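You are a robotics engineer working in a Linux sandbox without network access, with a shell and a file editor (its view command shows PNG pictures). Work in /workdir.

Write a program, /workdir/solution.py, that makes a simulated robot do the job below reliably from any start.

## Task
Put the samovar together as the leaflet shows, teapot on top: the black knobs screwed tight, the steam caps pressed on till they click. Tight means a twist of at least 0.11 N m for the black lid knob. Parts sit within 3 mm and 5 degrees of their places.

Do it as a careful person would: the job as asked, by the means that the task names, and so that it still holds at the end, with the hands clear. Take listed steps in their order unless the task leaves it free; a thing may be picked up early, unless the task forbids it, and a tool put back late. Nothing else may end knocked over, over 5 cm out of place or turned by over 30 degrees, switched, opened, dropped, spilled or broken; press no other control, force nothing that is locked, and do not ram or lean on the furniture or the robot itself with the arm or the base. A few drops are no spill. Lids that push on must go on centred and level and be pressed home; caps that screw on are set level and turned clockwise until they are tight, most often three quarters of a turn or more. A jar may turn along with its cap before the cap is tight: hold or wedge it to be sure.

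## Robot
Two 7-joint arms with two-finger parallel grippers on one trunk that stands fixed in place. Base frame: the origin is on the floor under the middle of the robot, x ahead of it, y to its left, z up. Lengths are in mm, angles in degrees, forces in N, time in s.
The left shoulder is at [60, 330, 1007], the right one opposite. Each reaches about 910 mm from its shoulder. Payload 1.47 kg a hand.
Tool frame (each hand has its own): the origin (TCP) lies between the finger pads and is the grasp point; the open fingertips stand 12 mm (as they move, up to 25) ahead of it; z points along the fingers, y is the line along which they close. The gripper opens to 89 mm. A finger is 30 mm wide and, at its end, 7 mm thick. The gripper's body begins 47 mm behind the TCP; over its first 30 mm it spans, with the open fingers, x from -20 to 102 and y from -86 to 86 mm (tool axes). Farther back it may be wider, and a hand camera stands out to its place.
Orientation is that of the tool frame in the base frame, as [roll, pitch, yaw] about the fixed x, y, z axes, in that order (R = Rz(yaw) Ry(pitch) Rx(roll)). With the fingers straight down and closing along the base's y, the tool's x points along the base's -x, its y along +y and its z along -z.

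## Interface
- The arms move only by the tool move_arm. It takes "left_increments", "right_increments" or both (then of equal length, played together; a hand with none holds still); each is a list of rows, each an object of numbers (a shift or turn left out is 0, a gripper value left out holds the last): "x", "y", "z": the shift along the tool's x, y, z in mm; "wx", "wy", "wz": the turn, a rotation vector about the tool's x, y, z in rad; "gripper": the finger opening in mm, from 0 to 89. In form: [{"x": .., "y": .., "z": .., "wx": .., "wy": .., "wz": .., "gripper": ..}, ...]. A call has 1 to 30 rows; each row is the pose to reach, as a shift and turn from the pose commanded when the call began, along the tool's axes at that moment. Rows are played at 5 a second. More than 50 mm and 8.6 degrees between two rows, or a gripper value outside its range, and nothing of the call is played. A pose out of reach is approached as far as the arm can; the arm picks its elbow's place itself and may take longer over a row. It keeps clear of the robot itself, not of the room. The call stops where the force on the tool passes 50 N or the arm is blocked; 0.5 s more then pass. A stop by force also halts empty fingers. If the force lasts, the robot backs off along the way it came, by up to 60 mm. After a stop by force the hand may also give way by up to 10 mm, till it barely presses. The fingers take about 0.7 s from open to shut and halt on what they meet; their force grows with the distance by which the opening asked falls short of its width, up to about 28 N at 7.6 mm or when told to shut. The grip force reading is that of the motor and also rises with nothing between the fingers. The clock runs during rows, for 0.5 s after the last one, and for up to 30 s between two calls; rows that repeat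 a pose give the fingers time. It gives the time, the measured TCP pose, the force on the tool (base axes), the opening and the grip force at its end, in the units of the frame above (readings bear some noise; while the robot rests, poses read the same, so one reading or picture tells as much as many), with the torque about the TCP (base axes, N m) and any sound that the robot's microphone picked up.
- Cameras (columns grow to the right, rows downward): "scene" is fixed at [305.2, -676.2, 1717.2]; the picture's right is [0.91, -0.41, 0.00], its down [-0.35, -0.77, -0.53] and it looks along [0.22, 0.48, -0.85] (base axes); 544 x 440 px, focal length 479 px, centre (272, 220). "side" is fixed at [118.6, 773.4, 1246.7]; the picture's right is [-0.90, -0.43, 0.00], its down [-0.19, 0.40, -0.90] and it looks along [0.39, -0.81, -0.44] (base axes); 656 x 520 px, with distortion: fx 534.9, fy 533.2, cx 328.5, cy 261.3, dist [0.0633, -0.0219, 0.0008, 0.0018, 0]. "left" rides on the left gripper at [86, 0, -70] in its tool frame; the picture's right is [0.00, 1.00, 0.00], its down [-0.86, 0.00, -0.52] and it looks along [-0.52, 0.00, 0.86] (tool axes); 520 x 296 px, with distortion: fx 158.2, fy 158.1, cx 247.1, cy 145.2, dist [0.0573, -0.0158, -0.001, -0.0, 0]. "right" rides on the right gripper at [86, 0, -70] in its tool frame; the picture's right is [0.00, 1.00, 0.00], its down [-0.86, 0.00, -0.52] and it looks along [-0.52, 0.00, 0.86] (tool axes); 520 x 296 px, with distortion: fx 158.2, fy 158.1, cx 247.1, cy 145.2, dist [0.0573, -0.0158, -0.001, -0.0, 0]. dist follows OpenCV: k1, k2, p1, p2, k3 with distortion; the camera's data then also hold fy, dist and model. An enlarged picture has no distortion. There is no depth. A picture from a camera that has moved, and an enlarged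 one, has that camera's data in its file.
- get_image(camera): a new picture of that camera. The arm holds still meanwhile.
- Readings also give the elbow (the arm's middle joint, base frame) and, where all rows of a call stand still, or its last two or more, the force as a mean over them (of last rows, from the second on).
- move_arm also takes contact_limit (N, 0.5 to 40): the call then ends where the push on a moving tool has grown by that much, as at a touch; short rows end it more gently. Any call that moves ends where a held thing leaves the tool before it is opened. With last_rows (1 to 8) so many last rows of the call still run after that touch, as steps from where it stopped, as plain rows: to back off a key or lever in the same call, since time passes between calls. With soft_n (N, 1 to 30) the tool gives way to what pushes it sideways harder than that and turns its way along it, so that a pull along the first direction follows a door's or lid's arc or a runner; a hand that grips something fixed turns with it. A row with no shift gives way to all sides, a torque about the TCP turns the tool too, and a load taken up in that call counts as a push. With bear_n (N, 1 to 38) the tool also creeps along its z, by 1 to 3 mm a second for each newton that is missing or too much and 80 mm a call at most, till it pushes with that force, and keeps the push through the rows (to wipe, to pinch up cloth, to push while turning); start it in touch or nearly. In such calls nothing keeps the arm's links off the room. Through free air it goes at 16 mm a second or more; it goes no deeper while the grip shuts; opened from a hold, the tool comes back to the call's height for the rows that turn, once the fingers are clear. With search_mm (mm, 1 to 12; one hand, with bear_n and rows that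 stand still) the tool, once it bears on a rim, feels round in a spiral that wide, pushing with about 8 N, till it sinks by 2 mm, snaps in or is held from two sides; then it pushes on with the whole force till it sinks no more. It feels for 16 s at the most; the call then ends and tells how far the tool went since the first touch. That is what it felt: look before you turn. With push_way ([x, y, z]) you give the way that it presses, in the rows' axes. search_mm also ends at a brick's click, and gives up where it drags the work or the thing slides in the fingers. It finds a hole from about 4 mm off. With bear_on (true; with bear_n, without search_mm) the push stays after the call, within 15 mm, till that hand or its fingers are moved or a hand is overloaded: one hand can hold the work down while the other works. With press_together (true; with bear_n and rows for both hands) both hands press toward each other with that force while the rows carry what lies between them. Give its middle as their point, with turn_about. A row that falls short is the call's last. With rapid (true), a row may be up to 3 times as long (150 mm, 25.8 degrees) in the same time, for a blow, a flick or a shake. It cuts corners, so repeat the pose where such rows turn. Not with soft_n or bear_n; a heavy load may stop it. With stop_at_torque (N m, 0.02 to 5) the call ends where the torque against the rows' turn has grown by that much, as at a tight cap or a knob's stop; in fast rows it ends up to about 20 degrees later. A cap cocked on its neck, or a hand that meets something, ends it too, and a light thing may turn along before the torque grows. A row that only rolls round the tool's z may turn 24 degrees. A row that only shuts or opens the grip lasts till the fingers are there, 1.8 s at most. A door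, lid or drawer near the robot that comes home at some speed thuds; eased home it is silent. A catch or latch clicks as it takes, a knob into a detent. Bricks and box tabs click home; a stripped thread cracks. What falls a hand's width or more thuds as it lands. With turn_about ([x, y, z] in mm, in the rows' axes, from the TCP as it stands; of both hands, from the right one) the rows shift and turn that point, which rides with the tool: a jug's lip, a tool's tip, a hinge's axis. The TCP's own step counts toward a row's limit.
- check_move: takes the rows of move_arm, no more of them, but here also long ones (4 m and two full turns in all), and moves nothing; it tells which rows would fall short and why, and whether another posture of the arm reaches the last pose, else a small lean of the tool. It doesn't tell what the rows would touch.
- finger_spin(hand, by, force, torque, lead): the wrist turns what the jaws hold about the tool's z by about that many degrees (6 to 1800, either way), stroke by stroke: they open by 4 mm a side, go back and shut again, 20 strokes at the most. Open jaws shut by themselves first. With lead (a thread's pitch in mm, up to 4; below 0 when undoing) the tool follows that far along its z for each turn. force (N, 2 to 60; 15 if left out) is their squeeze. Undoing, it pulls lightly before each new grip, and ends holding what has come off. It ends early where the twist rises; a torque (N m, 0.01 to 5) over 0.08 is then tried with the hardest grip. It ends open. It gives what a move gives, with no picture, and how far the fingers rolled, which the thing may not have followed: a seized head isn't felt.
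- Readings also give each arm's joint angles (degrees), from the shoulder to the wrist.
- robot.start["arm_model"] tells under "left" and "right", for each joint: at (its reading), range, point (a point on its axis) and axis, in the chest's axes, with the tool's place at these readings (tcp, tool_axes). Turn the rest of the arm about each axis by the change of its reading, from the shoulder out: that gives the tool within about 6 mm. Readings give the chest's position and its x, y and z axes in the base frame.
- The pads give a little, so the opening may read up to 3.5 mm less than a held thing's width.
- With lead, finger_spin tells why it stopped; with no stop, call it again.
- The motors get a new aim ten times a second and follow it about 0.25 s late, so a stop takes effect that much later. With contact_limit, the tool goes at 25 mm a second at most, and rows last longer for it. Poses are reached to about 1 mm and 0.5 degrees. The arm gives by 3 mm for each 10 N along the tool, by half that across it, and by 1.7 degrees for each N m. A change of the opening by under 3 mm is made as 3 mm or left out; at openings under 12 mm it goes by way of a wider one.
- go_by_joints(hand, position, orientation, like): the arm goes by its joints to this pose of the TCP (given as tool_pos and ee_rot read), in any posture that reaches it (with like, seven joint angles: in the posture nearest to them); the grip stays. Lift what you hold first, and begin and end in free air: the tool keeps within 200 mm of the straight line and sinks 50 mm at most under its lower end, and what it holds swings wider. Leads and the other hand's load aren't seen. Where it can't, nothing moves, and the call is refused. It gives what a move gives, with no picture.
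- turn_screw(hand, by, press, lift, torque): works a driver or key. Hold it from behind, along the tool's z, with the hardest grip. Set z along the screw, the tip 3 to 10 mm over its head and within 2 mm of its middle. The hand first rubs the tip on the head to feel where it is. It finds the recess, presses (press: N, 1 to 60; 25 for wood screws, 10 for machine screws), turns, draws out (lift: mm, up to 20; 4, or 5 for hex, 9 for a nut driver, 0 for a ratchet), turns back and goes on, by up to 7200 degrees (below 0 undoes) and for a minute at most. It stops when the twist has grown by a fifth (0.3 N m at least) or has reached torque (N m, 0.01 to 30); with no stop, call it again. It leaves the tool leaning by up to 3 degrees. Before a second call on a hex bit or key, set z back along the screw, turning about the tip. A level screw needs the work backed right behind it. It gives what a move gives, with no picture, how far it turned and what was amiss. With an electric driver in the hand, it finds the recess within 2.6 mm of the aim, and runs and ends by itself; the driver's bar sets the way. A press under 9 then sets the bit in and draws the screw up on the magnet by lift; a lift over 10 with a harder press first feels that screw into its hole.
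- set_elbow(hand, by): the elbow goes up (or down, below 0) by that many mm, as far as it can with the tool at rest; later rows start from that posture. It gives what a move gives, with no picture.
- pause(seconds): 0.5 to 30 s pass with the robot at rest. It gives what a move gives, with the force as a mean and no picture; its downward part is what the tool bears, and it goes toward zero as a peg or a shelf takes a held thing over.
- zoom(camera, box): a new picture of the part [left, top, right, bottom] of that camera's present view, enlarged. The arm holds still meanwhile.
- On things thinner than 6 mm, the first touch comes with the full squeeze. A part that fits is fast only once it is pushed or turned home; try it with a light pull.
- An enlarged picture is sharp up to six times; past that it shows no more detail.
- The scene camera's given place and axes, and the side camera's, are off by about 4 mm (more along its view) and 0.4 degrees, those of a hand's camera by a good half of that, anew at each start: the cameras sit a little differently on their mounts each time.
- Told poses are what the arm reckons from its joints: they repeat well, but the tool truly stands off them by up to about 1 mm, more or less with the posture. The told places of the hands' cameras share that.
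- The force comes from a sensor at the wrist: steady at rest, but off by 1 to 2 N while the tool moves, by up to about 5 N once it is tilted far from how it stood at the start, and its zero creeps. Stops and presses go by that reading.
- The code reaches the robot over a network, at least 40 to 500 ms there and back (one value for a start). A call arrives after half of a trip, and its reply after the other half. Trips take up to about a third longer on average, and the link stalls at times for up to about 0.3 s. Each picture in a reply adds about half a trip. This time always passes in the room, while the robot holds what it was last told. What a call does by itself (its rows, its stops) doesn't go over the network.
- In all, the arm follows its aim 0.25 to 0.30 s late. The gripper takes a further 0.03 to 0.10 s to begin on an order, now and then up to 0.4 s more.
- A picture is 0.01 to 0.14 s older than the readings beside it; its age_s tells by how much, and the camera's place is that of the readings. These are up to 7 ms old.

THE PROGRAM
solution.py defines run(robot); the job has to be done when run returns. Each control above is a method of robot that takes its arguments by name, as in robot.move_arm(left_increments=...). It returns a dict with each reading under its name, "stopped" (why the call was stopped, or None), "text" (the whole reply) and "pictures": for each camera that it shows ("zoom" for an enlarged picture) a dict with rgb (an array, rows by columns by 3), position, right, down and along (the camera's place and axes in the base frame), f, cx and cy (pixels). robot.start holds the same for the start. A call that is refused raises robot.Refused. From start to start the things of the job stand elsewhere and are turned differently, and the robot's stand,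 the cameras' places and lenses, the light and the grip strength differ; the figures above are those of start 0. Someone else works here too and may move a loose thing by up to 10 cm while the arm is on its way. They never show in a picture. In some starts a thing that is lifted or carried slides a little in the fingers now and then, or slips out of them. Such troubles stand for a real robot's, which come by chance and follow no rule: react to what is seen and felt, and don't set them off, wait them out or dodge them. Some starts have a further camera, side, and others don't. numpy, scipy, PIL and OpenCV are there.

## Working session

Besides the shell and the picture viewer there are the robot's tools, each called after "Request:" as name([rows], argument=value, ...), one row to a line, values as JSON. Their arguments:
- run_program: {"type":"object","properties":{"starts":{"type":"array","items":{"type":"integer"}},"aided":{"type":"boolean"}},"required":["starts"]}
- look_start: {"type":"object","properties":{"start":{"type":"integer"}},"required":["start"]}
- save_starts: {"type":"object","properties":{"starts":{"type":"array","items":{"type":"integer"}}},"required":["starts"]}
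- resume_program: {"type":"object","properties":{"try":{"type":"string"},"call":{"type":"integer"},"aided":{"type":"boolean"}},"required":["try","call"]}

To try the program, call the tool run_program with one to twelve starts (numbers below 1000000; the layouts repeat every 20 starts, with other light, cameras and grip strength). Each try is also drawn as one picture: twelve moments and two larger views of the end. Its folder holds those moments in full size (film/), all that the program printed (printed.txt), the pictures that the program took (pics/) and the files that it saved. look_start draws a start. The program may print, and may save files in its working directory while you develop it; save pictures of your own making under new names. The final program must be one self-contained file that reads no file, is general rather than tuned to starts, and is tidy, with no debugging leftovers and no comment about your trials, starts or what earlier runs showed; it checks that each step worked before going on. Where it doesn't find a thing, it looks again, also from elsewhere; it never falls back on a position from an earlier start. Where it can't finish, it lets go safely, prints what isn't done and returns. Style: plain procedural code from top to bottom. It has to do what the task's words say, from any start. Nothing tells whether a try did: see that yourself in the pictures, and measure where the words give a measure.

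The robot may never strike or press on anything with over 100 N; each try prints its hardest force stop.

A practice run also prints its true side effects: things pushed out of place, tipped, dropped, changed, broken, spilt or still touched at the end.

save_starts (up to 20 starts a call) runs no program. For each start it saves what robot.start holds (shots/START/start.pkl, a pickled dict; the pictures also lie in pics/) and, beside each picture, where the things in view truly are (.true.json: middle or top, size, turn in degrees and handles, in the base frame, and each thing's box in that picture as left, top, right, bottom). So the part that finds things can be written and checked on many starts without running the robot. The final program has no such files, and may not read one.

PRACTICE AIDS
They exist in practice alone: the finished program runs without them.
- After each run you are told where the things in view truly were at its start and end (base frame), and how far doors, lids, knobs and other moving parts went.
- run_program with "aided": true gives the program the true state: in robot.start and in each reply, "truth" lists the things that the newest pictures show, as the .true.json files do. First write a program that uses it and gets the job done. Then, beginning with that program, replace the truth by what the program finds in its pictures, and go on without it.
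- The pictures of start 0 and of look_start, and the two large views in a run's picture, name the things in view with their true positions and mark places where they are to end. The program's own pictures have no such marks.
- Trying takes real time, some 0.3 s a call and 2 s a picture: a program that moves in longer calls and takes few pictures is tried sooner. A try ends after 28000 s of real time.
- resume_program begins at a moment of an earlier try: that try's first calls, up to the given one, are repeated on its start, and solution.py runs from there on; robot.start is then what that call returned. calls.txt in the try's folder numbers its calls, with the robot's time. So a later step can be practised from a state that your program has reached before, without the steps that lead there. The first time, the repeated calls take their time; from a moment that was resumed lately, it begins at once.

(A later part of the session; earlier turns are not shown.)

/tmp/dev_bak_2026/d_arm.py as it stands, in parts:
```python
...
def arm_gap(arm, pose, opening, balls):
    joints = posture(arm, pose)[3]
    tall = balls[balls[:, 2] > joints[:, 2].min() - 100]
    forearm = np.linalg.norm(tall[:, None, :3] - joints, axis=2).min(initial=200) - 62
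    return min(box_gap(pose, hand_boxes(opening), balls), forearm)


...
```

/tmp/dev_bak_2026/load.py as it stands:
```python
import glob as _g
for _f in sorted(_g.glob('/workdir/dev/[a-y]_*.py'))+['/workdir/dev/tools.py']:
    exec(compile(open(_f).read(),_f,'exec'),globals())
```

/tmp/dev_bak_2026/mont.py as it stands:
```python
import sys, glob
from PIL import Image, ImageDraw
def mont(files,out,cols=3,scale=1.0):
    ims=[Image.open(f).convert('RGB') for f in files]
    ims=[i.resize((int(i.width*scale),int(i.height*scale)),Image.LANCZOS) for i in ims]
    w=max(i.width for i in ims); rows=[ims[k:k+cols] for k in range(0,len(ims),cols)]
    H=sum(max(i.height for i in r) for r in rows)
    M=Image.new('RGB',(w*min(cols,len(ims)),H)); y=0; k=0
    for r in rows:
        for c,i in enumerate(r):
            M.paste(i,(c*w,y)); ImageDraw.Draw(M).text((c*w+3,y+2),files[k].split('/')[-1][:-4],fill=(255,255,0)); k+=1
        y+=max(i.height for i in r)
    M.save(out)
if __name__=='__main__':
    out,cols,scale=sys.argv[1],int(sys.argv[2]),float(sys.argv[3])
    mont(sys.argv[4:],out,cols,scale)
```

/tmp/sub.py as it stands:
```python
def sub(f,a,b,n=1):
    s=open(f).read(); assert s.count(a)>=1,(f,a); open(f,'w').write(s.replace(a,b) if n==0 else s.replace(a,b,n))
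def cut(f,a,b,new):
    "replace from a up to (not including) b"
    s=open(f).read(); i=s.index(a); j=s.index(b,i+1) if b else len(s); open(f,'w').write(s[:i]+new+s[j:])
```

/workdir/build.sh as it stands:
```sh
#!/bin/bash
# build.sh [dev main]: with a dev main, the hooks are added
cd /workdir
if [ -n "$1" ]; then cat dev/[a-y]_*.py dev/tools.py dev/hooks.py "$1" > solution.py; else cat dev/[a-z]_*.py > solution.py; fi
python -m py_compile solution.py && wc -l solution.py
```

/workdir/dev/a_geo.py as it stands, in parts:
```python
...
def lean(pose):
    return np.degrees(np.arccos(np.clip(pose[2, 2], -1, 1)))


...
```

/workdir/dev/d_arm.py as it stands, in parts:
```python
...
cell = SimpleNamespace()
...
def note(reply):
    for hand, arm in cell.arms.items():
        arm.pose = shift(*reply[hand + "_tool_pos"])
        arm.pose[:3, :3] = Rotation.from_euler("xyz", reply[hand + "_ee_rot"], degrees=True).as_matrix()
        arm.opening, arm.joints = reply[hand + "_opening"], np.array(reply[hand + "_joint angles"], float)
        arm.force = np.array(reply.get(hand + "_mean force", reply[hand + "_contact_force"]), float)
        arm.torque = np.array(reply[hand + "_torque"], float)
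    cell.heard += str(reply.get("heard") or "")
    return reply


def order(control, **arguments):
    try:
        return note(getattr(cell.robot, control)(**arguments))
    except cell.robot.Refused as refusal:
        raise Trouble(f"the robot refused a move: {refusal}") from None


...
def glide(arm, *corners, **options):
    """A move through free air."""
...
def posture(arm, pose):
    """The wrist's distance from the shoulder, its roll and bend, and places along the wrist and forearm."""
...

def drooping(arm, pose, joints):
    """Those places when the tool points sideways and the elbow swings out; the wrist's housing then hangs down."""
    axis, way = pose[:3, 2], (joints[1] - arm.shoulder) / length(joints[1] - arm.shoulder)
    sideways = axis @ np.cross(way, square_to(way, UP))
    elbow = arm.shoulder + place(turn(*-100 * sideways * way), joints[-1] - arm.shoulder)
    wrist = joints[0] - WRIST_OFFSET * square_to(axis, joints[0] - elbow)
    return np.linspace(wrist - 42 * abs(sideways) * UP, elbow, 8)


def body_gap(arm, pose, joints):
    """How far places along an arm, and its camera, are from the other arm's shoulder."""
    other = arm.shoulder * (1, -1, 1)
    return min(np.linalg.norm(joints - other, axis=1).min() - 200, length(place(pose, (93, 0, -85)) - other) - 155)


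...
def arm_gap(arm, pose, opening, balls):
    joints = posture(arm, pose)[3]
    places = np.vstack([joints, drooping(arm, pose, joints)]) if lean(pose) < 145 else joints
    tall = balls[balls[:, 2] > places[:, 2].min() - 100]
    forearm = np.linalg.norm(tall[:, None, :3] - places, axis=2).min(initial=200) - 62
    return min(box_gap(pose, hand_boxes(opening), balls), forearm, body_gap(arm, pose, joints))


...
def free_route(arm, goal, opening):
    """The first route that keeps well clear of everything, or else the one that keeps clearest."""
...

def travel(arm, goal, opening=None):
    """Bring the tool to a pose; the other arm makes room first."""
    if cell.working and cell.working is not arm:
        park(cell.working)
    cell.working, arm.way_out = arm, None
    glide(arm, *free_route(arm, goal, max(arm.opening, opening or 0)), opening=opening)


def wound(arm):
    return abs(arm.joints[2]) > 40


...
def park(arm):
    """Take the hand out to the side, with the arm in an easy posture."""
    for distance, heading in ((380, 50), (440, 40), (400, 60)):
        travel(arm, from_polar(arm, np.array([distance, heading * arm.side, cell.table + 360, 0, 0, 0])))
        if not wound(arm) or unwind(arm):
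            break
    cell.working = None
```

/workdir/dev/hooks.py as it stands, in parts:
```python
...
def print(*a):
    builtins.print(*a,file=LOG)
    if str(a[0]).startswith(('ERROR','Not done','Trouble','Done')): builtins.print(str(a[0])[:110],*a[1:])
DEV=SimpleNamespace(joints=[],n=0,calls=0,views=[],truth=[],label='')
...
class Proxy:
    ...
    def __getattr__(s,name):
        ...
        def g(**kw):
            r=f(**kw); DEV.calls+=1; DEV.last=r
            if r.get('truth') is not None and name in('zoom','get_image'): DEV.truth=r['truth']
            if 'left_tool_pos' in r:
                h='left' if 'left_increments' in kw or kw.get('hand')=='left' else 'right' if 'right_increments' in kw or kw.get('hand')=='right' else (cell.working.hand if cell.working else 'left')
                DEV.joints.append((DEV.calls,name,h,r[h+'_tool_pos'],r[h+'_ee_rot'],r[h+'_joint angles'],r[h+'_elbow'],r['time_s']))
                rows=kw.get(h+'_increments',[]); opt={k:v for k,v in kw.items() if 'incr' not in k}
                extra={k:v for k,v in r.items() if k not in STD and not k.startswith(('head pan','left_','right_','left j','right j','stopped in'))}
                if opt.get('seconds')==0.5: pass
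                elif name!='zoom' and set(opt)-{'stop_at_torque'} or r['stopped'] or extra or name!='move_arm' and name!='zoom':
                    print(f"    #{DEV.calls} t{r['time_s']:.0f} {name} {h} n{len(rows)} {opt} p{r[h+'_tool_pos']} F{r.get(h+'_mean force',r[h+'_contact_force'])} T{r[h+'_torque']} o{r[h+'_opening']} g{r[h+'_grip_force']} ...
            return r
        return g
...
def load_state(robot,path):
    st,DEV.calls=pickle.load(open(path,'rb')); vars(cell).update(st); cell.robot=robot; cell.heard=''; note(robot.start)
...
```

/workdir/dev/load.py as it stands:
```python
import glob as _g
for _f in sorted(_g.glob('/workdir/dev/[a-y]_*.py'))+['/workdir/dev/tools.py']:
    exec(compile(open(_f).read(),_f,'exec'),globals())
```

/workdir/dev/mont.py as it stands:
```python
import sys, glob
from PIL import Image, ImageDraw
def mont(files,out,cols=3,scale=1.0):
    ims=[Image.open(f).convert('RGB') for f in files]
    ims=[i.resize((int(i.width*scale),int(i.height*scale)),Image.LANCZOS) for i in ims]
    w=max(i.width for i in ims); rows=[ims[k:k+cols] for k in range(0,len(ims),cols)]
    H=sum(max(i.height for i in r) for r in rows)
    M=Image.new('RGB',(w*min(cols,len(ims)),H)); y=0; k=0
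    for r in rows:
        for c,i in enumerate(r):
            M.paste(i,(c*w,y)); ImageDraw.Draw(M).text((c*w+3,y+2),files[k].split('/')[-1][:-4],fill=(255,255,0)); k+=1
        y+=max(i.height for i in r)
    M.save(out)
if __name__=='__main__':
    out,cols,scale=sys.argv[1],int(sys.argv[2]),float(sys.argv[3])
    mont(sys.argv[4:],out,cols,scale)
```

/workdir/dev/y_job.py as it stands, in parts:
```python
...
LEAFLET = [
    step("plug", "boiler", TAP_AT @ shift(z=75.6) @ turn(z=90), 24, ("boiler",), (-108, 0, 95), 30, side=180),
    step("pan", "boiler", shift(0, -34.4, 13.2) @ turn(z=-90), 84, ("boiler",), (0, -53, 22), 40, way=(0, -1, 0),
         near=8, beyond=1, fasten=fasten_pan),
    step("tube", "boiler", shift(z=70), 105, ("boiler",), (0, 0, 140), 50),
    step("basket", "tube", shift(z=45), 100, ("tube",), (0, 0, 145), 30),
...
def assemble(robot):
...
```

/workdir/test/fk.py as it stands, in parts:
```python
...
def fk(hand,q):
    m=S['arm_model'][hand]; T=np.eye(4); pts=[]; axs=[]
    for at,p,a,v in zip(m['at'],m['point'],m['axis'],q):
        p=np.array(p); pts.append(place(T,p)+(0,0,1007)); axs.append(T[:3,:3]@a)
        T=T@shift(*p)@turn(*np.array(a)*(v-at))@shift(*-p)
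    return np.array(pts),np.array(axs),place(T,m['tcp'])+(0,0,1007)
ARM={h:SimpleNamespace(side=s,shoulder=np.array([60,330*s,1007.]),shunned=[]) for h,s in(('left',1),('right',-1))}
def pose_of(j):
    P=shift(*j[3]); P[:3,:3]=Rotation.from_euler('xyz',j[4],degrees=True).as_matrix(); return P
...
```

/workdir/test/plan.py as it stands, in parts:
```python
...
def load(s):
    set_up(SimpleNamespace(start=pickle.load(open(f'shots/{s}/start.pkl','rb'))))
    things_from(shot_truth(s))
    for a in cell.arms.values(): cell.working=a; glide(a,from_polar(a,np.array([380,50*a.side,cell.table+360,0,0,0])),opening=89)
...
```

```bash
cd /workdir && cat /tmp/j.py; python /tmp/j.py runs/023_start64 96 108 | cut -c1-170; grep -n "STEP pan" runs/027_start8[4-6]/log.txt | cut -c1-150; cat test/fk.py | head -60; python - <<'E'
import pickle
s=pickle.load(open('/workdir/shots/0/start.pkl','rb'))
for k,v in s['arm_model']['right'].items(): print(k,v)
E
```

```text
import pickle,sys
J=pickle.load(open(sys.argv[1]+'/joints.pkl','rb'))
for j in J:
    if int(sys.argv[2])<=j[0]<=int(sys.argv[3]): print(j[0],j[1],j[2],j[3],j[4],j[5],j[6])
96 move_arm right [544.2, -83.6, 813.7] [-179.9, 12.2, -89.9] [-11.2, 27.9, 36.9, 116.0, -8.5, 36.7, 118.4] [237.0, -333.0, 1245.8]
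97 move_arm right [545.8, -136.3, 849.4] [-138.3, -19.8, 22.4] [-61.9, 60.6, 75.4, 123.1, -21.0, 35.7, -11.9] [228.0, -537.2, 1139.9]
98 move_arm right [544.5, -161.6, 792.1] [179.7, -62.0, 90.3] [-72.0, 92.8, 74.0, 120.2, -39.6, 40.6, -75.7] [197.9, -592.0, 978.1]
100 move_arm right [544.6, -160.6, 777.1] [179.7, -62.0, 90.2] [-71.4, 93.8, 72.5, 119.4, -40.1, 39.9, -76.9] [200.0, -590.0, 972.0]
101 move_arm right [545.1, -142.5, 767.6] [179.7, -62.0, 90.2] [-68.8, 94.2, 71.2, 119.0, -41.0, 37.3, -76.2] [212.0, -582.9, 969.0]
102 move_arm right [545.0, -142.4, 767.9] [179.7, -62.0, 90.3] [-68.8, 94.2, 71.2, 119.0, -41.0, 37.3, -76.2] [212.0, -582.9, 969.0]
103 move_arm right [544.5, -142.1, 812.9] [179.7, -61.9, 90.2] [-70.2, 91.7, 75.9, 121.4, -40.2, 39.1, -72.0] [206.8, -588.1, 985.8]
105 move_arm right [550.3, -110.3, 790.4] [176.8, -62.3, 92.7] [-64.9, 93.4, 73.1, 119.5, -42.4, 33.8, -72.5] [229.1, -572.9, 974.9]
106 move_arm right [551.0, -109.7, 790.2] [176.8, -62.1, 92.8] [-64.6, 93.2, 73.1, 119.4, -42.2, 33.8, -72.6] [230.1, -572.1, 975.8]
107 pause right [551.1, -109.7, 790.2] [176.7, -62.1, 92.8] [-64.6, 93.2, 73.1, 119.4, -42.2, 33.8, -72.6] [230.1, -572.1, 975.8]
108 move_arm right [544.6, -144.1, 810.8] [180.0, -62.3, 90.2] [-70.2, 91.7, 75.7, 121.0, -39.1, 39.4, -73.2] [207.1, -587.9, 986.0]
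runs/027_start84/log.txt:41:STEP pan relay  right [547.8 -107.1 768.5 | az -62.0 lean 12.0] [545.0 -75.3 768.5 | az -90.3 lean 12.0] [-88. -22.  30. 1
runs/027_start84/log.txt:47:STEP pan final  right [545.3 -144.6 767.4 | az 89.8 lean 62.0] [545.2 -10.3 780.6 | az 89.7 lean 62.0] [-18.  31.  44. 116
runs/027_start85/log.txt:49:STEP pan final  right [553.2 -324.0 767.8 | az 83.8 lean 62.0] [545.3 -109.0 781.0 | az 90.1 lean 62.0] [-28. -11.   2. 14
runs/027_start86/log.txt:42:STEP pan relay  right [580.1 -228.8 769.5 | az -89.4 lean 12.0] [544.7 -124.3 769.5 | az -90.0 lean 12.0] [-30. -21.  49. 
runs/027_start86/log.txt:48:STEP pan final  right [544.9 -193.1 768.4 | az 89.9 lean 62.0] [544.8 -59.3 781.6 | az 90.0 lean 62.0] [-18.  25.  38. 120
exec(open('dev/load.py').read())
S=pickle.load(open('/workdir/shots/0/start.pkl','rb'))
def fk(hand,q):
    m=S['arm_model'][hand]; T=np.eye(4); pts=[]; axs=[]
    for at,p,a,v in zip(m['at'],m['point'],m['axis'],q):
        p=np.array(p); pts.append(place(T,p)+(0,0,1007)); axs.append(T[:3,:3]@a)
        T=T@shift(*p)@turn(*np.array(a)*(v-at))@shift(*-p)
    return np.array(pts),np.array(axs),place(T,m['tcp'])+(0,0,1007)
ARM={h:SimpleNamespace(side=s,shoulder=np.array([60,330*s,1007.]),shunned=[]) for h,s in(('left',1),('right',-1))}
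def pose_of(j):
    P=shift(*j[3]); P[:3,:3]=Rotation.from_euler('xyz',j[4],degrees=True).as_matrix(); return P
if __name__=='__main__':
    rows=[]
    for f in sorted(glob.glob('runs/02[0-3]*/joints.pkl')):
        for j in pickle.load(open(f,'rb')):
            P=pose_of(j); pts,axs,tcp=fk(j[2],j[5]); sp,roll,bend,J=posture(ARM[j[2]],P)
            rows.append((f[5:16],j[0],length(tcp-P[:3,3]),180-lean(P),length(pts[5]-J[1]),pts[5][2],J[1][2],pts[3][2],J[-1][2],length(pts[3]-J[-1]),*j[5]))
    A=np.array([r[2:] for r in rows]); print(len(A),'fk err',A[:,0].max())
    for lo,hi in((0,10),(10,25),(25,45),(45,70),(70,180)):
        k=(A[:,1]>=lo)&(A[:,1]<hi)
        if k.any(): print(lo,hi,k.sum(),'wrist err',np.percentile(A[k,2],[50,90,99,100]),'dz',np.percentile(A[k,3]-A[k,4],[0,1,10,50,90]),'real z',np.percentile(A[k,3],[0,1,10,50]),'elbow err',np.percentile(A[k,7],[50,90,99]),'elbow z',np.percentile(A[k,5],[0,1,10,50]))
    seen=set()
    for i in np.argsort(A[:,3]):
        if rows[i][0] not in seen and len(seen)<30: seen.add(rows[i][0]); print(rows[i][:2],A[i,1:].round())
at [65.09, -38.5, -24.95, 117.08, -15.39, 98.38, -137.22]
range [[-175.0, 175.0], [-116.0, 118.0], [-175.0, 175.0], [-3.0, 181.0], [-175.0, 175.0], [-95.0, 178.0], [-175.0, 175.0]]
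point [[60.0, -330.0, 0.0], [60.0, -330.0, 0.0], [-16.8, -495.4, 229.3], [19.0, -471.0, 258.9], [273.6, -263.4, 382.9], [273.6, -263.4, 382.9], [329.4, -211.7, 286.0]]
axis [[0.0, 0.0, 1.0], [-0.907, 0.4212, 0.0], [-0.2622, -0.5646, 0.7826], [-0.6833, 0.6813, 0.2626], [0.7261, 0.6718, 0.1462], [-0.6792, 0.734, 0.0001], [0.0004, 0.0004, -1.0]]
slides [False, False, False, False, False, False, False]
tcp [329.5, -211.7, 136.2]
tool_axes [[-1.0, 0.0001, -0.0004], [0.0001, 1.0, 0.0004], [0.0004, 0.0004, -1.0]]
```

```bash
cd /workdir && grep -n "== state [12] " runs/023_start64/log.txt runs/027_start84/log.txt runs/027_start85/log.txt; ls runs/027_start85 | head -5; cat /tmp/sub.py; sed -n 40,48p runs/023_start64/log.txt | cut -c1-200; sed -n 1,30p runs/027_start85/calls.txt | cut -c1-100 | tail -3; tail -3 runs/027_start86/log.txt | cut -c1-100; grep -h "^real" runs/027_*/log.txt | tr '\n' ' '
```

```text
runs/023_start64/log.txt:35:  == state 1 at call 80
runs/023_start64/log.txt:89:  == state 2 at call 151
runs/027_start84/log.txt:34:  == state 1 at call 83
runs/027_start84/log.txt:58:  == state 2 at call 141
runs/027_start85/log.txt:36:  == state 1 at call 85
runs/027_start85/log.txt:60:  == state 2 at call 135
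calls.txt
film
film.png
fit001.jpg
fit002.jpg
def sub(f,a,b,n=1):
    s=open(f).read(); assert s.count(a)>=1,(f,a); open(f,'w').write(s.replace(a,b) if n==0 else s.replace(a,b,n))
def cut(f,a,b,new):
    "replace from a up to (not including) b"
    s=open(f).read(); i=s.index(a); j=s.index(b,i+1) if b else len(s); open(f,'w').write(s[:i]+new+s[j:])
  fit11 #92 check_hold pan share 0.76 d[ 0.09  0.06 -0.09  0.   -0.1   0.01] -> [544.2 -78.4 784.2 | az -90.0 lean 0.3]
    #94 t232 move_arm right n5 {'contact_limit': 2} p[544.9, -73.6, 768.3] F[-0.5, 0.1, 0.5] T[-0.05, -0.13, -0.01] o50.8 g27.8 stopped in row 5 (right hand): touch 
STEP pan final  right [545.0 -143.1 767.2 | az 90.1 lean 62.0] [544.6 -9.2 780.4 | az 90.0 lean 62.0] [-11.  28.  37. 116.  -8.  37. 118.] real 319
  fit12 #99 locate pan share 0.79 d[ 0.11  0.61  0.14  0.    0.   -0.06] -> [545.0 -77.7 739.5 | az -90.0 lean 0.0]
    #101 t247 move_arm right n2 {'contact_limit': 3} p[545.1, -142.5, 767.6] F[1.3, 1.3, 0.4] T[-0.16, 0.06, 0.17] o31.9 g0.1  {'the right forearm leant on something, up to 7 N': ''}
  fit13 #104 check_hold pan share 0.85 d[ 0.04 -0.44  0.82 -0.29  0.13 -0.08] -> [544.7 -77.9 785.2 | az -90.2 lean 0.4]
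    #105 t252 move_arm right n3 {} p[550.3, -110.3, 790.4] F[1.0, 1.4, -0.3] T[-0.21, 0.06, 0.14] o16.8 g27.8  {'the right forearm leant on something, up to 39 N': '', 'hardest press of base, trunk or
    #106 t253 move_arm right n2 {} p[551.0, -109.7, 790.2] F[1.2, 1.3, -0.7] T[-0.16, 0.08, 0.16] o16.8 g27.9 stopped in row 2 (right hand): the arm was blocked (forearm on something outside) {'the ri
Trouble with the ash pan: stopped in row 2 (right hand): the arm was blocked (forearm on something outside)
28 72.0 s zoom
29 75.5 s move_arm
30 76.1 s zoom
  fit83 #505 seen_pose teapot lid share 0.79 d[ 0.08 -0.52  0.32 -0.16 -0.18  0.  ] -> [546.6 39.4 1
Done: the samovar is put together.
real 1403
real 1747 real 1656 real 1481 real 1585 real 4800 real 2566 real 1403 real 1617 real 1607 real 1533 real 1404 real 1461 
```

```bash
cd /workdir && cp -r dev /tmp/dev_027 && cat > /tmp/e.py <<'E'
exec(open('/tmp/sub.py').read())
f='dev/d_arm.py'
cut(f,'def drooping(','def body_gap(','')
sub(f,'''    places = np.vstack([joints, drooping(arm, pose, joints)]) if lean(pose) < 145 else joints
    tall = balls[balls[:, 2] > places[:, 2].min() - 100]
    forearm = np.linalg.norm(tall[:, None, :3] - places, axis=2).min(initial=200) - 62
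''','''    tall = balls[balls[:, 2] > joints[:, 2].min() - 100]
    forearm = np.linalg.norm(tall[:, None, :3] - joints, axis=2).min(initial=200) - 62
''')
sub(f,'''        arm.torque = np.array(reply[hand + "_torque"], float)
''','''        arm.torque, arm.elbow = np.array(reply[hand + "_torque"], float), reply[hand + "_elbow"]
''')
cut(f,'def travel(','def wound(','''def raise_elbow(arm):
    """Left to itself the elbow sinks as the tool turns sideways, and the forearm then sweeps low over the table."""
    lack = posture(arm, arm.pose)[3][-1, 2] - arm.elbow[2]
    if lack > 30:
        order("set_elbow", hand=arm.hand, by=float(lack))


def travel(arm, goal, opening=None):
    """Bring the tool to a pose; the other arm makes room first."""
    if cell.working and cell.working is not arm:
        park(cell.working)
    cell.working, arm.way_out = arm, None
    route, done = free_route(arm, goal, max(arm.opening, opening or 0)), 0
    for index in range(len(route)):
        sideways = lean(route[index]) < 140
        if index + 1 == len(route) or sideways and index - done >= 4:
            glide(arm, *route[done:index + 1], opening=opening)
            done = index + 1
            if sideways:
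                raise_elbow(arm)


''')
sub('dev/hooks.py',"""extra or '')
            return r""","""extra or '',*([r[h+'_joint angles'],r[h+'_elbow']] if name=='set_elbow' else []))
            return r""")
E
python /tmp/e.py && cat > test/m11.py <<'E'
import traceback
FROM=('/workdir/runs/023_start64/state_1.pkl',1,2)
def run(robot):
    global get_bearings,set_up,LEAFLET
    robot=Proxy(robot); DEV.t0=time.time()
    try:
        load_state(robot,FROM[0]); get_bearings=lambda:None; set_up=lambda r:None; del LEAFLET[FROM[2]:]; del LEAFLET[:FROM[1]]
        assemble(robot); print('real %.0f'%(time.time()-DEV.t0))
    except Exception as e: open('error.txt','w').write(traceback.format_exc()); print('ERROR',repr(e)[:200])
    pickle.dump(DEV.views,open('views.pkl','wb')); pickle.dump(DEV.joints,open('joints.pkl','wb'))
E
./build.sh test/m11.py
```

```text
2404 solution.py
```

Request:
resume_program(try="023_start64", call=80)

```text
start 64: the program ran to its end; ended at 283 s after 45 calls; force stops 0; side effects: none; picture: runs/028_start64/film.png
truly, at the start (base frame, mm): ash pan middle [549.0, -111.0, 749.0], turned -62.0 degrees; samovar tap plug middle [317.0, 36.0, 769.0], turned 50.0 degrees; copper fire tube middle [604.0, 305.0, 812.0], turned -66.0 degrees; charcoal basket middle [604.0, 226.0, 796.0], turned 1.0 degrees; brass samovar lid middle [395.0, 288.0, 755.0], turned 93.0 degrees; brass teapot crown middle [486.0, 505.0, 765.0], turned -2.0 degrees; green teapot middle [502.0, -341.0, 771.0], turned -153.0 degrees; tea strainer middle [328.0, -178.0, 762.0], turned 160.0 degrees; green teapot lid middle [689.0, 116.0, 755.0], turned -114.0 degrees; black lid knob middle [573.0, 405.0, 753.0], turned 10.0 degrees; black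 lid knob middle [297.0, -82.0, 753.0], turned -18.0 degrees; copper steam cap middle [326.0, 434.0, 748.0], turned 135.0 degrees; copper steam cap middle [341.0, 145.0, 748.0], turned 19.0 degrees; brass samovar boiler middle [508.0, 90.0, 827.0], turned -90.0 degrees; samovar leaflet middle [731.0, -274.0, 873.0], turned -91.0 degrees
truly, at the end (base frame, mm): ash pan middle [545.0, 55.0, 762.0], turned -90.0 degrees; samovar tap plug middle [437.0, 90.0, 845.0], turned 90.0 degrees; copper fire tube middle [604.0, 305.0, 812.0], turned -66.0 degrees; charcoal basket middle [604.0, 226.0, 796.0], turned 1.0 degrees; brass samovar lid middle [395.0, 288.0, 755.0], turned 93.0 degrees; brass teapot crown middle [486.0, 505.0, 765.0], turned -2.0 degrees; green teapot middle [502.0, -341.0, 771.0], turned -153.0 degrees; tea strainer middle [328.0, -178.0, 762.0], turned 160.0 degrees; green teapot lid middle [689.0, 116.0, 755.0], turned -114.0 degrees; black lid knob middle [573.0, 405.0, 753.0], turned 10.0 degrees; black lid knob middle [297.0, -82.0, 753.0], turned -18.0 degrees; copper steam cap middle [326.0, 434.0, 748.0], turned 135.0 degrees; copper steam cap middle [341.0, 145.0, 748.0], turned 19.0 degrees; foil-wrapped kebab middle [335.0, -800.0, 755.0], turned -6.0 degrees
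Done: the samovar is put together.
```

```bash
cd /workdir && cut -c1-330 runs/028_start64/log.txt | sed 's/F\[.*g[0-9.]* //' | grep -v "^  fit"; cat > /tmp/w.py <<'E'
exec(open('test/fk.py').read().split("if __name__")[0])
for j in pickle.load(open(sys.argv[1]+'/joints.pkl','rb')):
    P=pose_of(j)
    if lean(P)<float(sys.argv[2]):
        pts,axs,tcp=fk(j[2],j[5]); J=posture(ARM[j[2]],P)[3]
        print(j[0],j[1],j[3],'tilt %.0f'%(180-lean(P)),np.round(j[5]),'elbow z',j[6][2],'model %.0f'%J[-1,2],'wrist',pts[5].round(),'model',J[1].round())
E
OMP_NUM_THREADS=1 python /tmp/w.py runs/028_start64 160 | cut -c1-200
```

```text
  == state 0 at call 80
STEP pan relay  right [547.4 -106.5 768.4 | az -62.0 lean 12.0] [544.5 -74.3 768.4 | az -90.0 lean 12.0] [   5.   27.   52.  100.  -26.   64. -114.] real 0
    #87 t222 move_arm right n2 {'contact_limit': 3} p[547.1, -106.9, 768.6]  
    #94 t232 move_arm right n5 {'contact_limit': 2} p[544.0, -73.6, 768.7] stopped in row 5 (right hand): touch 
STEP pan final  right [543.7 -142.8 767.2 | az 89.7 lean 62.0] [544.6 -9.2 780.4 | az 90.0 lean 62.0] [-12.  28.  37. 116.  -9.  36. 119.] real 22
    #98 t241 set_elbow right n0 {'hand': 'right', 'by': 100.21568950110054} p[546.6, -130.8, 849.4]   [-29.3, 24.6, 41.3, 120.7, 39.8, 42.3, -38.5] [215.1, -376.9, 1257.2]
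    #102 t248 set_elbow right n0 {'hand': 'right', 'by': 39.324231811853} p[543.7, -161.5, 792.5]   [-34.5, 39.1, 35.9, 118.6, 56.2, 50.4, -139.7] [257.0, -428.2, 1208.2]
    #105 t252 move_arm right n2 {'contact_limit': 3} p[543.4, -141.8, 768.0]  
    #114 t265 move_arm right n11 {'contact_limit': 4} p[545.0, -8.4, 780.9]  
  caught pan False pull -1.58 lowered -0.3
Done: the samovar is put together.
real 57
97 move_arm [546.4, -130.4, 849.6] tilt 42 [-59.  55.  74. 122. -18.  36.   2.] elbow z 1161.9 model 1262 wrist [ 480. -313. 1020.] model [ 477. -301. 1031.]
98 set_elbow [546.6, -130.8, 849.4] tilt 42 [-29.  25.  41. 121.  40.  42. -38.] elbow z 1257.2 model 1262 wrist [ 482. -274. 1054.] model [ 477. -301. 1031.]
99 move_arm [545.0, -144.7, 849.6] tilt 51 [-41.  30.  49. 121.  43.  44. -80.] elbow z 1241.9 model 1255 wrist [ 484. -314. 1035.] model [ 474. -337. 1006.]
100 move_arm [544.5, -159.2, 848.9] tilt 60 [ -52.   39.   56.  122.   43.   45. -119.] elbow z 1215.0 model 1244 wrist [ 482. -352. 1009.] model [ 468. -370.  978.]
101 move_arm [543.0, -161.2, 791.7] tilt 62 [ -50.   49.   53.  121.   39.   40. -130.] elbow z 1175.0 model 1214 wrist [ 484. -356.  952.] model [ 469. -371.  924.]
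102 set_elbow [543.7, -161.5, 792.5] tilt 62 [ -34.   39.   36.  119.   56.   50. -140.] elbow z 1208.2 model 1215 wrist [ 494. -351.  961.] model [ 469. -371.  924.]
104 move_arm [543.5, -160.4, 777.4] tilt 62 [ -33.   41.   34.  118.   57.   50. -142.] elbow z 1199.1 model 1205 wrist [ 496. -351.  945.] model [ 469. -370.  909.]
105 move_arm [543.4, -141.8, 768.0] tilt 62 [ -31.   43.   35.  118.   59.   47. -142.] elbow z 1192.9 model 1201 wrist [ 495. -330.  938.] model [ 468. -350.  901.]
106 move_arm [543.2, -141.9, 767.9] tilt 62 [ -31.   43.   35.  118.   59.   47. -142.] elbow z 1192.8 model 1201 wrist [ 495. -330.  938.] model [ 467. -350.  901.]
107 move_arm [543.7, -141.5, 812.5] tilt 62 [ -33.   36.   37.  120.   59.   50. -138.] elbow z 1220.1 model 1226 wrist [ 491. -331.  979.] model [ 467. -352.  941.]
109 move_arm [544.0, -108.3, 780.0] tilt 62 [ -29.   42.   38.  118.   61.   45. -141.] elbow z 1196.2 model 1206 wrist [ 495. -298.  948.] model [ 469. -319.  909.]
112 move_arm [545.6, -95.2, 780.7] tilt 62 [ -28.   43.   38.  117.   62.   43. -141.] elbow z 1195.0 model 1205 wrist [ 497. -285.  948.] model [ 470. -307.  909.]
113 pause [545.5, -95.3, 780.8] tilt 62 [ -28.   43.   38.  117.   62.   43. -141.] elbow z 1195.0 model 1205 wrist [ 497. -286.  949.] model [ 470. -307.  909.]
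114 move_arm [545.0, -8.4, 780.9] tilt 62 [ -19.   47.   42.  113.   67.   34. -140.] elbow z 1179.0 model 1197 wrist [ 495. -199.  948.] model [ 469. -223.  904.]
115 pause [545.1, -8.3, 781.2] tilt 62 [ -19.   47.   42.  113.   67.   34. -140.] elbow z 1179.0 model 1197 wrist [ 495. -199.  948.] model [ 469. -223.  904.]
116 pause [545.1, -8.3, 781.2] tilt 62 [ -19.   47.   42.  113.   67.   34. -140.] elbow z 1179.0 model 1197 wrist [ 495. -199.  948.] model [ 469. -223.  904.]
117 move_arm [545.4, -7.3, 781.2] tilt 62 [ -19.   47.   42.  113.   67.   34. -140.] elbow z 1179.1 model 1197 wrist [ 495. -198.  948.] model [ 469. -222.  904.]
120 move_arm [545.3, -7.4, 781.1] tilt 62 [ -19.   47.   42.  113.   67.   34. -140.] elbow z 1179.1 model 1197 wrist [ 495. -198.  948.] model [ 469. -222.  904.]
121 move_arm [544.6, -47.8, 802.8] tilt 62 [ -24.   41.   42.  117.   65.   40. -138.] elbow z 1201.0 model 1214 wrist [ 493. -239.  969.] model [ 468. -262.  926.]
123 move_arm [568.8, -190.8, 857.6] tilt 50 [ -32.   20.   35.  125.   62.   42. -114.] elbow z 1267.0 model 1265 wrist [ 467. -331. 1049.] model [ 446. -361. 1008.]
```

```bash
cd /workdir && python dev/mont.py pics/m.png 2 1 runs/027_start80/fit074.jpg runs/027_start80/fit077.jpg runs/027_start80/fit081.jpg runs/027_start80/fit090.jpg 2>&1 | tail -1; cat dev/c_fit.py
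```

```text
# ---------------------------------------------------------------- fitting shapes to pictures

def project(view, points):
    """Pixel places (column, row) of points, and their depths."""
    local = place(inverse(view["camera"]), points)
    depth = local[..., 2]
    x, y = local[..., 0] / np.maximum(depth, 1), local[..., 1] / np.maximum(depth, 1)
    if view.get("dist") is not None:
        k1, k2, p1, p2, _ = view["dist"]
        square = np.minimum(x * x + y * y, 4)
        radial = 1 + k1 * square + k2 * square ** 2
        x, y = (x * radial + 2 * p1 * x * y + p2 * (square + 2 * x * x),
                y * radial + p1 * (square + 2 * y * y) + 2 * p2 * x * y)
    return np.stack([view["cx"] + view["f"] * x, view["cy"] + view.get("fy", view["f"]) * y], -1) - 0.5, depth


def in_picture(view, pixels, margin=0):
    rows, columns = view["rgb"].shape[:2]
    return ((pixels >= margin) & (pixels <= np.array([columns, rows]) - 1 - margin)).all(-1)


def sample(image, pixels):
    flat = pixels.reshape(-1, 2).astype(np.float32)
    flat = np.vstack([flat, np.zeros((-len(flat) % 512, 2), np.float32)]).reshape(-1, 512, 2)
    values = cv2.remap(image, flat, None, cv2.INTER_LINEAR)
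    return values.reshape(-1, *image.shape[2:])[:pixels[..., 0].size].reshape(pixels.shape[:-1] + image.shape[2:])


def slopes(view):
    """The picture's colour slopes along its columns and rows, in units of its grain."""
    if "slopes" not in view:
        image = cv2.GaussianBlur(np.sqrt(view["rgb"].astype(np.float32) + 8), (0, 0), 1.0)
        both = cv2.Sobel(image, cv2.CV_32F, 1, 0), cv2.Sobel(image, cv2.CV_32F, 0, 1)
        grain = max(float(np.percentile(np.linalg.norm(both[0], axis=2), 40)), 0.12)
        view["slopes"] = both[0] / grain, both[1] / grain
    return view["slopes"]


def edge_strength(view, pixels, normals):
    """How clearly (0 to 1) an edge with the given normal runs through each pixel."""
    by_column, by_row = (sample(image, pixels) for image in slopes(view))
    across = np.linalg.norm(by_column * normals[..., :1] + by_row * normals[..., 1:], axis=-1)
    along = np.linalg.norm(by_row * normals[..., :1] - by_column * normals[..., 1:], axis=-1)
    return np.maximum(across - along, 0)


def edges_in_view(view, solids, pose, screens=(), spacing=5.0):
    """The visible edge points of solids at a pose (own frame), with their pixels and picture normals."""
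    back = inverse(pose)
    eye = place(back, view["camera"][:3, 3])
    middle = solids[0]["at"][:3, 3] + [0, 0, bounds(solids[0])[1][2]]
    points, ways = visible_edges(solids, eye, spacing * length(eye - middle) / view["f"], posed(screens, back))
    pixels, depth = project(view, place(pose, points))
    way = project(view, place(pose, points + 0.2 * ways))[0] - pixels
    size = np.linalg.norm(way, axis=1)
    keep = (depth > 20) & (size > 0.04 * view["f"] / np.maximum(depth, 20)) & in_picture(view, pixels, 3)
    return points[keep], pixels[keep], (way[:, ::-1] * [1, -1])[keep] / size[keep, None]


def match_edges(view, pixels, normals, reach):
    """For each expected edge pixel, the offset along its normal of the edge in the picture, and a weight."""
    offsets = np.arange(-reach, reach + 0.25, 0.5)
    spots = pixels[:, None] + offsets[:, None] * normals[:, None]
    along = normals[:, None, ::-1] * [1, -1]
    strength = sum(edge_strength(view, spots + step * along, normals[:, None]) for step in (-1.5, 0, 1.5)) / 3
    middle = strength[:, 1:-1]
    peaks = (middle >= strength[:, :-2]) & (middle > strength[:, 2:])
    merit = peaks * middle / (middle + 4) * np.exp(-(offsets[1:-1] / reach) ** 2)
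    best, each = merit.argmax(1) + 1, np.arange(len(pixels))
    before, top, after = strength[each, best - 1], strength[each, best], strength[each, best + 1]
    fine = (0.25 * (before - after) / np.minimum(before - 2 * top + after, -1e-6)).clip(-0.25, 0.25)
    return offsets[best] + fine, (merit.max(1) > 0) * top ** 2 / (top ** 2 + 9)


def best_slide(view, pixels, normals, reach):
    """The slide in the picture, up to reach pixels, that lays the expected edges on real ones; and its merit."""
    if "edge maps" not in view:
        rows, columns = view["rgb"].shape[:2]
        grid = np.stack(np.meshgrid(np.arange(columns), np.arange(rows)), -1)
        maps = [edge_strength(view, grid, np.array([np.cos(angle), np.sin(angle)], np.float32))
                for angle in np.arange(8) * np.pi / 8]
        view["edge maps"] = [cv2.GaussianBlur(each ** 2 / (each ** 2 + 16), (0, 0), 1.2) for each in maps]
    reach = int(reach) + 1
    maps = [np.pad(each, reach) for each in view["edge maps"]]
    kinds = np.round(np.arctan2(normals[:, 1], normals[:, 0]) / (np.pi / 8)).astype(int) % 8
    total = np.zeros((2 * reach + 1, 2 * reach + 1), np.float32)
    for kind, (column, row) in zip(kinds, np.round(pixels).astype(int)):
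        total += maps[kind][row:row + 2 * reach + 1, column:column + 2 * reach + 1]
    row, column = np.unravel_index(total.argmax(), total.shape)
    return np.array([column, row]) - reach, total.max() / max(len(pixels), 30)


def adjust(views, solids, poses_of, freedom, screens=(), first=0.0):
    """Find the values for which poses_of(values), one pose of the solids for each view, lays them on their
    edges. freedom: how far from zero each value is likely to be. Gives the values and the share of edges found."""
    freedom = np.array(freedom, float)
    nudges = np.diag(freedom)[freedom > 0]
    scaled, share = (first / freedom.clip(1e-9))[freedom > 0], 0.0
    for reach in (7, 5, 3.5, 2.5, 2.5):
        poses = poses_of(scaled @ nudges)
        nudged = [poses_of(scaled @ nudges + 0.01 * nudge) for nudge in nudges]
        effects, offsets, weights = [], [], []
        for index, view in enumerate(views):
            points, pixels, normals = edges_in_view(view, solids, poses[index], screens)
            if len(points) < 12:
                continue
            offset, weight = match_edges(view, pixels, normals, reach)
            slides = np.array([project(view, place(each[index], points))[0] - pixels for each in nudged])
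            effects.append((slides * normals).sum(2).T * 100)
            offsets.append(offset)
            weights.append(weight)
        if not effects:
            return scaled @ nudges, 0.0
        effect, offset, weight = np.vstack(effects), np.concatenate(offsets), np.concatenate(weights)
        step = np.zeros(len(nudges))
        for _ in range(6):
            trust = weight / (1 + ((offset - effect @ step) / (0.3 * reach)) ** 2) ** 2 / 4
            step = np.linalg.solve(effect.T @ (effect * trust[:, None]) + np.eye(len(step)),
                                   effect.T @ (offset * trust) - scaled)
        scaled = scaled + step
        share = float((weight * (abs(offset - effect @ step) < 1.3)).mean())
    return scaled @ nudges, share


def fit(view, solids, pose, freedom, screens=(), search=0.0, about=None):
    """Lay solids on their edges in a picture. freedom: how far the pose may be off along and about the axes of
    the frame about; search: how far (mm) to look round first. Gives the pose and the share of edges found."""
    about = shift(*pose[:3, 3]) if about is None else about
    first = np.zeros(6)

    def varied(step):
        return about @ moved(np.eye(4), first + step) @ inverse(about) @ pose

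    if search:
        points, pixels, normals = edges_in_view(view, solids, pose, screens)
        if len(points) < 12:
            return pose, 0.0
        middle = place(pose, points.mean(0))
        pixel, depth = project(view, middle)
        slide = best_slide(view, pixels, normals, search * view["f"] / depth)[0]
        effect = (project(view, middle + (about[:3, :3] * freedom[:3]).T * 0.01)[0] - pixel).T * 100
        first[:3] = np.linalg.solve(effect.T @ effect + np.eye(3) * 0.1, effect.T @ slide) * freedom[:3]
    step, share = adjust([view], solids, lambda values: [varied(values)], freedom, screens)
    return varied(step), share


def best_fit(view, solids, poses, *arguments):
    """The best of the fits from several first guesses."""
    return max((fit(view, solids, pose, *arguments) for pose in poses), key=lambda result: result[1])


def true_spin(view, name, pose, screens):
    """The round body of the lid or the teapot fits however it is turned: go by what stands out from it."""
    if name not in ("lid", "teapot"):
        return pose
    features, cover = SHAPES[name][1:], list(screens) + posed(SHAPES[name][:1], pose)
    for angles in [0], range(0, 360 // SYMMETRY[name], 4):
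        poses = [pose @ turn(z=angle) for angle in angles]
        found, share = best_fit(view, features, poses, (0, 0, 0, 0, 0, 2), cover, 0, pose)
        if share > 0.45:
            return found
    return pose


def fit_mount(views, boiler):
    """From views of the boiler from several sides: how the camera really sits on its mount, and the boiler."""
    def poses_of(values):
        mount, pose = moved(np.eye(4), values[:6]), moved(boiler, np.r_[values[6:9], 0, 0, values[9]])
        return [view["camera"] @ inverse(view["camera"] @ mount) @ shift(*slack) @ pose
                for view, slack in zip(views, values[10:].reshape(-1, 3))]

    def misses(scaled):
        pixels = [project(view, place(pose, marks))[0] - project(view, place(seen, marks))[0]
                  for view, pose, seen in zip(views, poses_of(np.r_[scaled * freedom[:10], no_slack]), found)]
        return np.r_[np.ravel(pixels) / 2, scaled]

    marks, no_slack = [(0, 0, 175), (-110, 0, 100), (0, 0, 100)], np.zeros(3 * len(views))
    freedom = np.r_[2.5, 2.5, 5, [0.25] * 3, 20, 20, 0.7, 3, no_slack + 0.3]
    share, values = 0.0, np.zeros(len(freedom))
    for angle in (0, 0, -4, 4):
        found = [fit(view, BOILER, pose @ turn(z=angle), (5, 5, 5, 0, 0, 1), search=12)[0]
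                 for view, pose in zip(views, poses_of(values))]
        rough = np.r_[least_squares(misses, np.zeros(10), loss="soft_l1").x * freedom[:10], no_slack]
        fine, fine_share = adjust(views, BOILER, poses_of, freedom, first=rough)
        if fine_share > share:
            values, share = fine, fine_share
    return moved(np.eye(4), values[:6]), moved(boiler, np.r_[values[6:9], 0, 0, values[9]]), share
```

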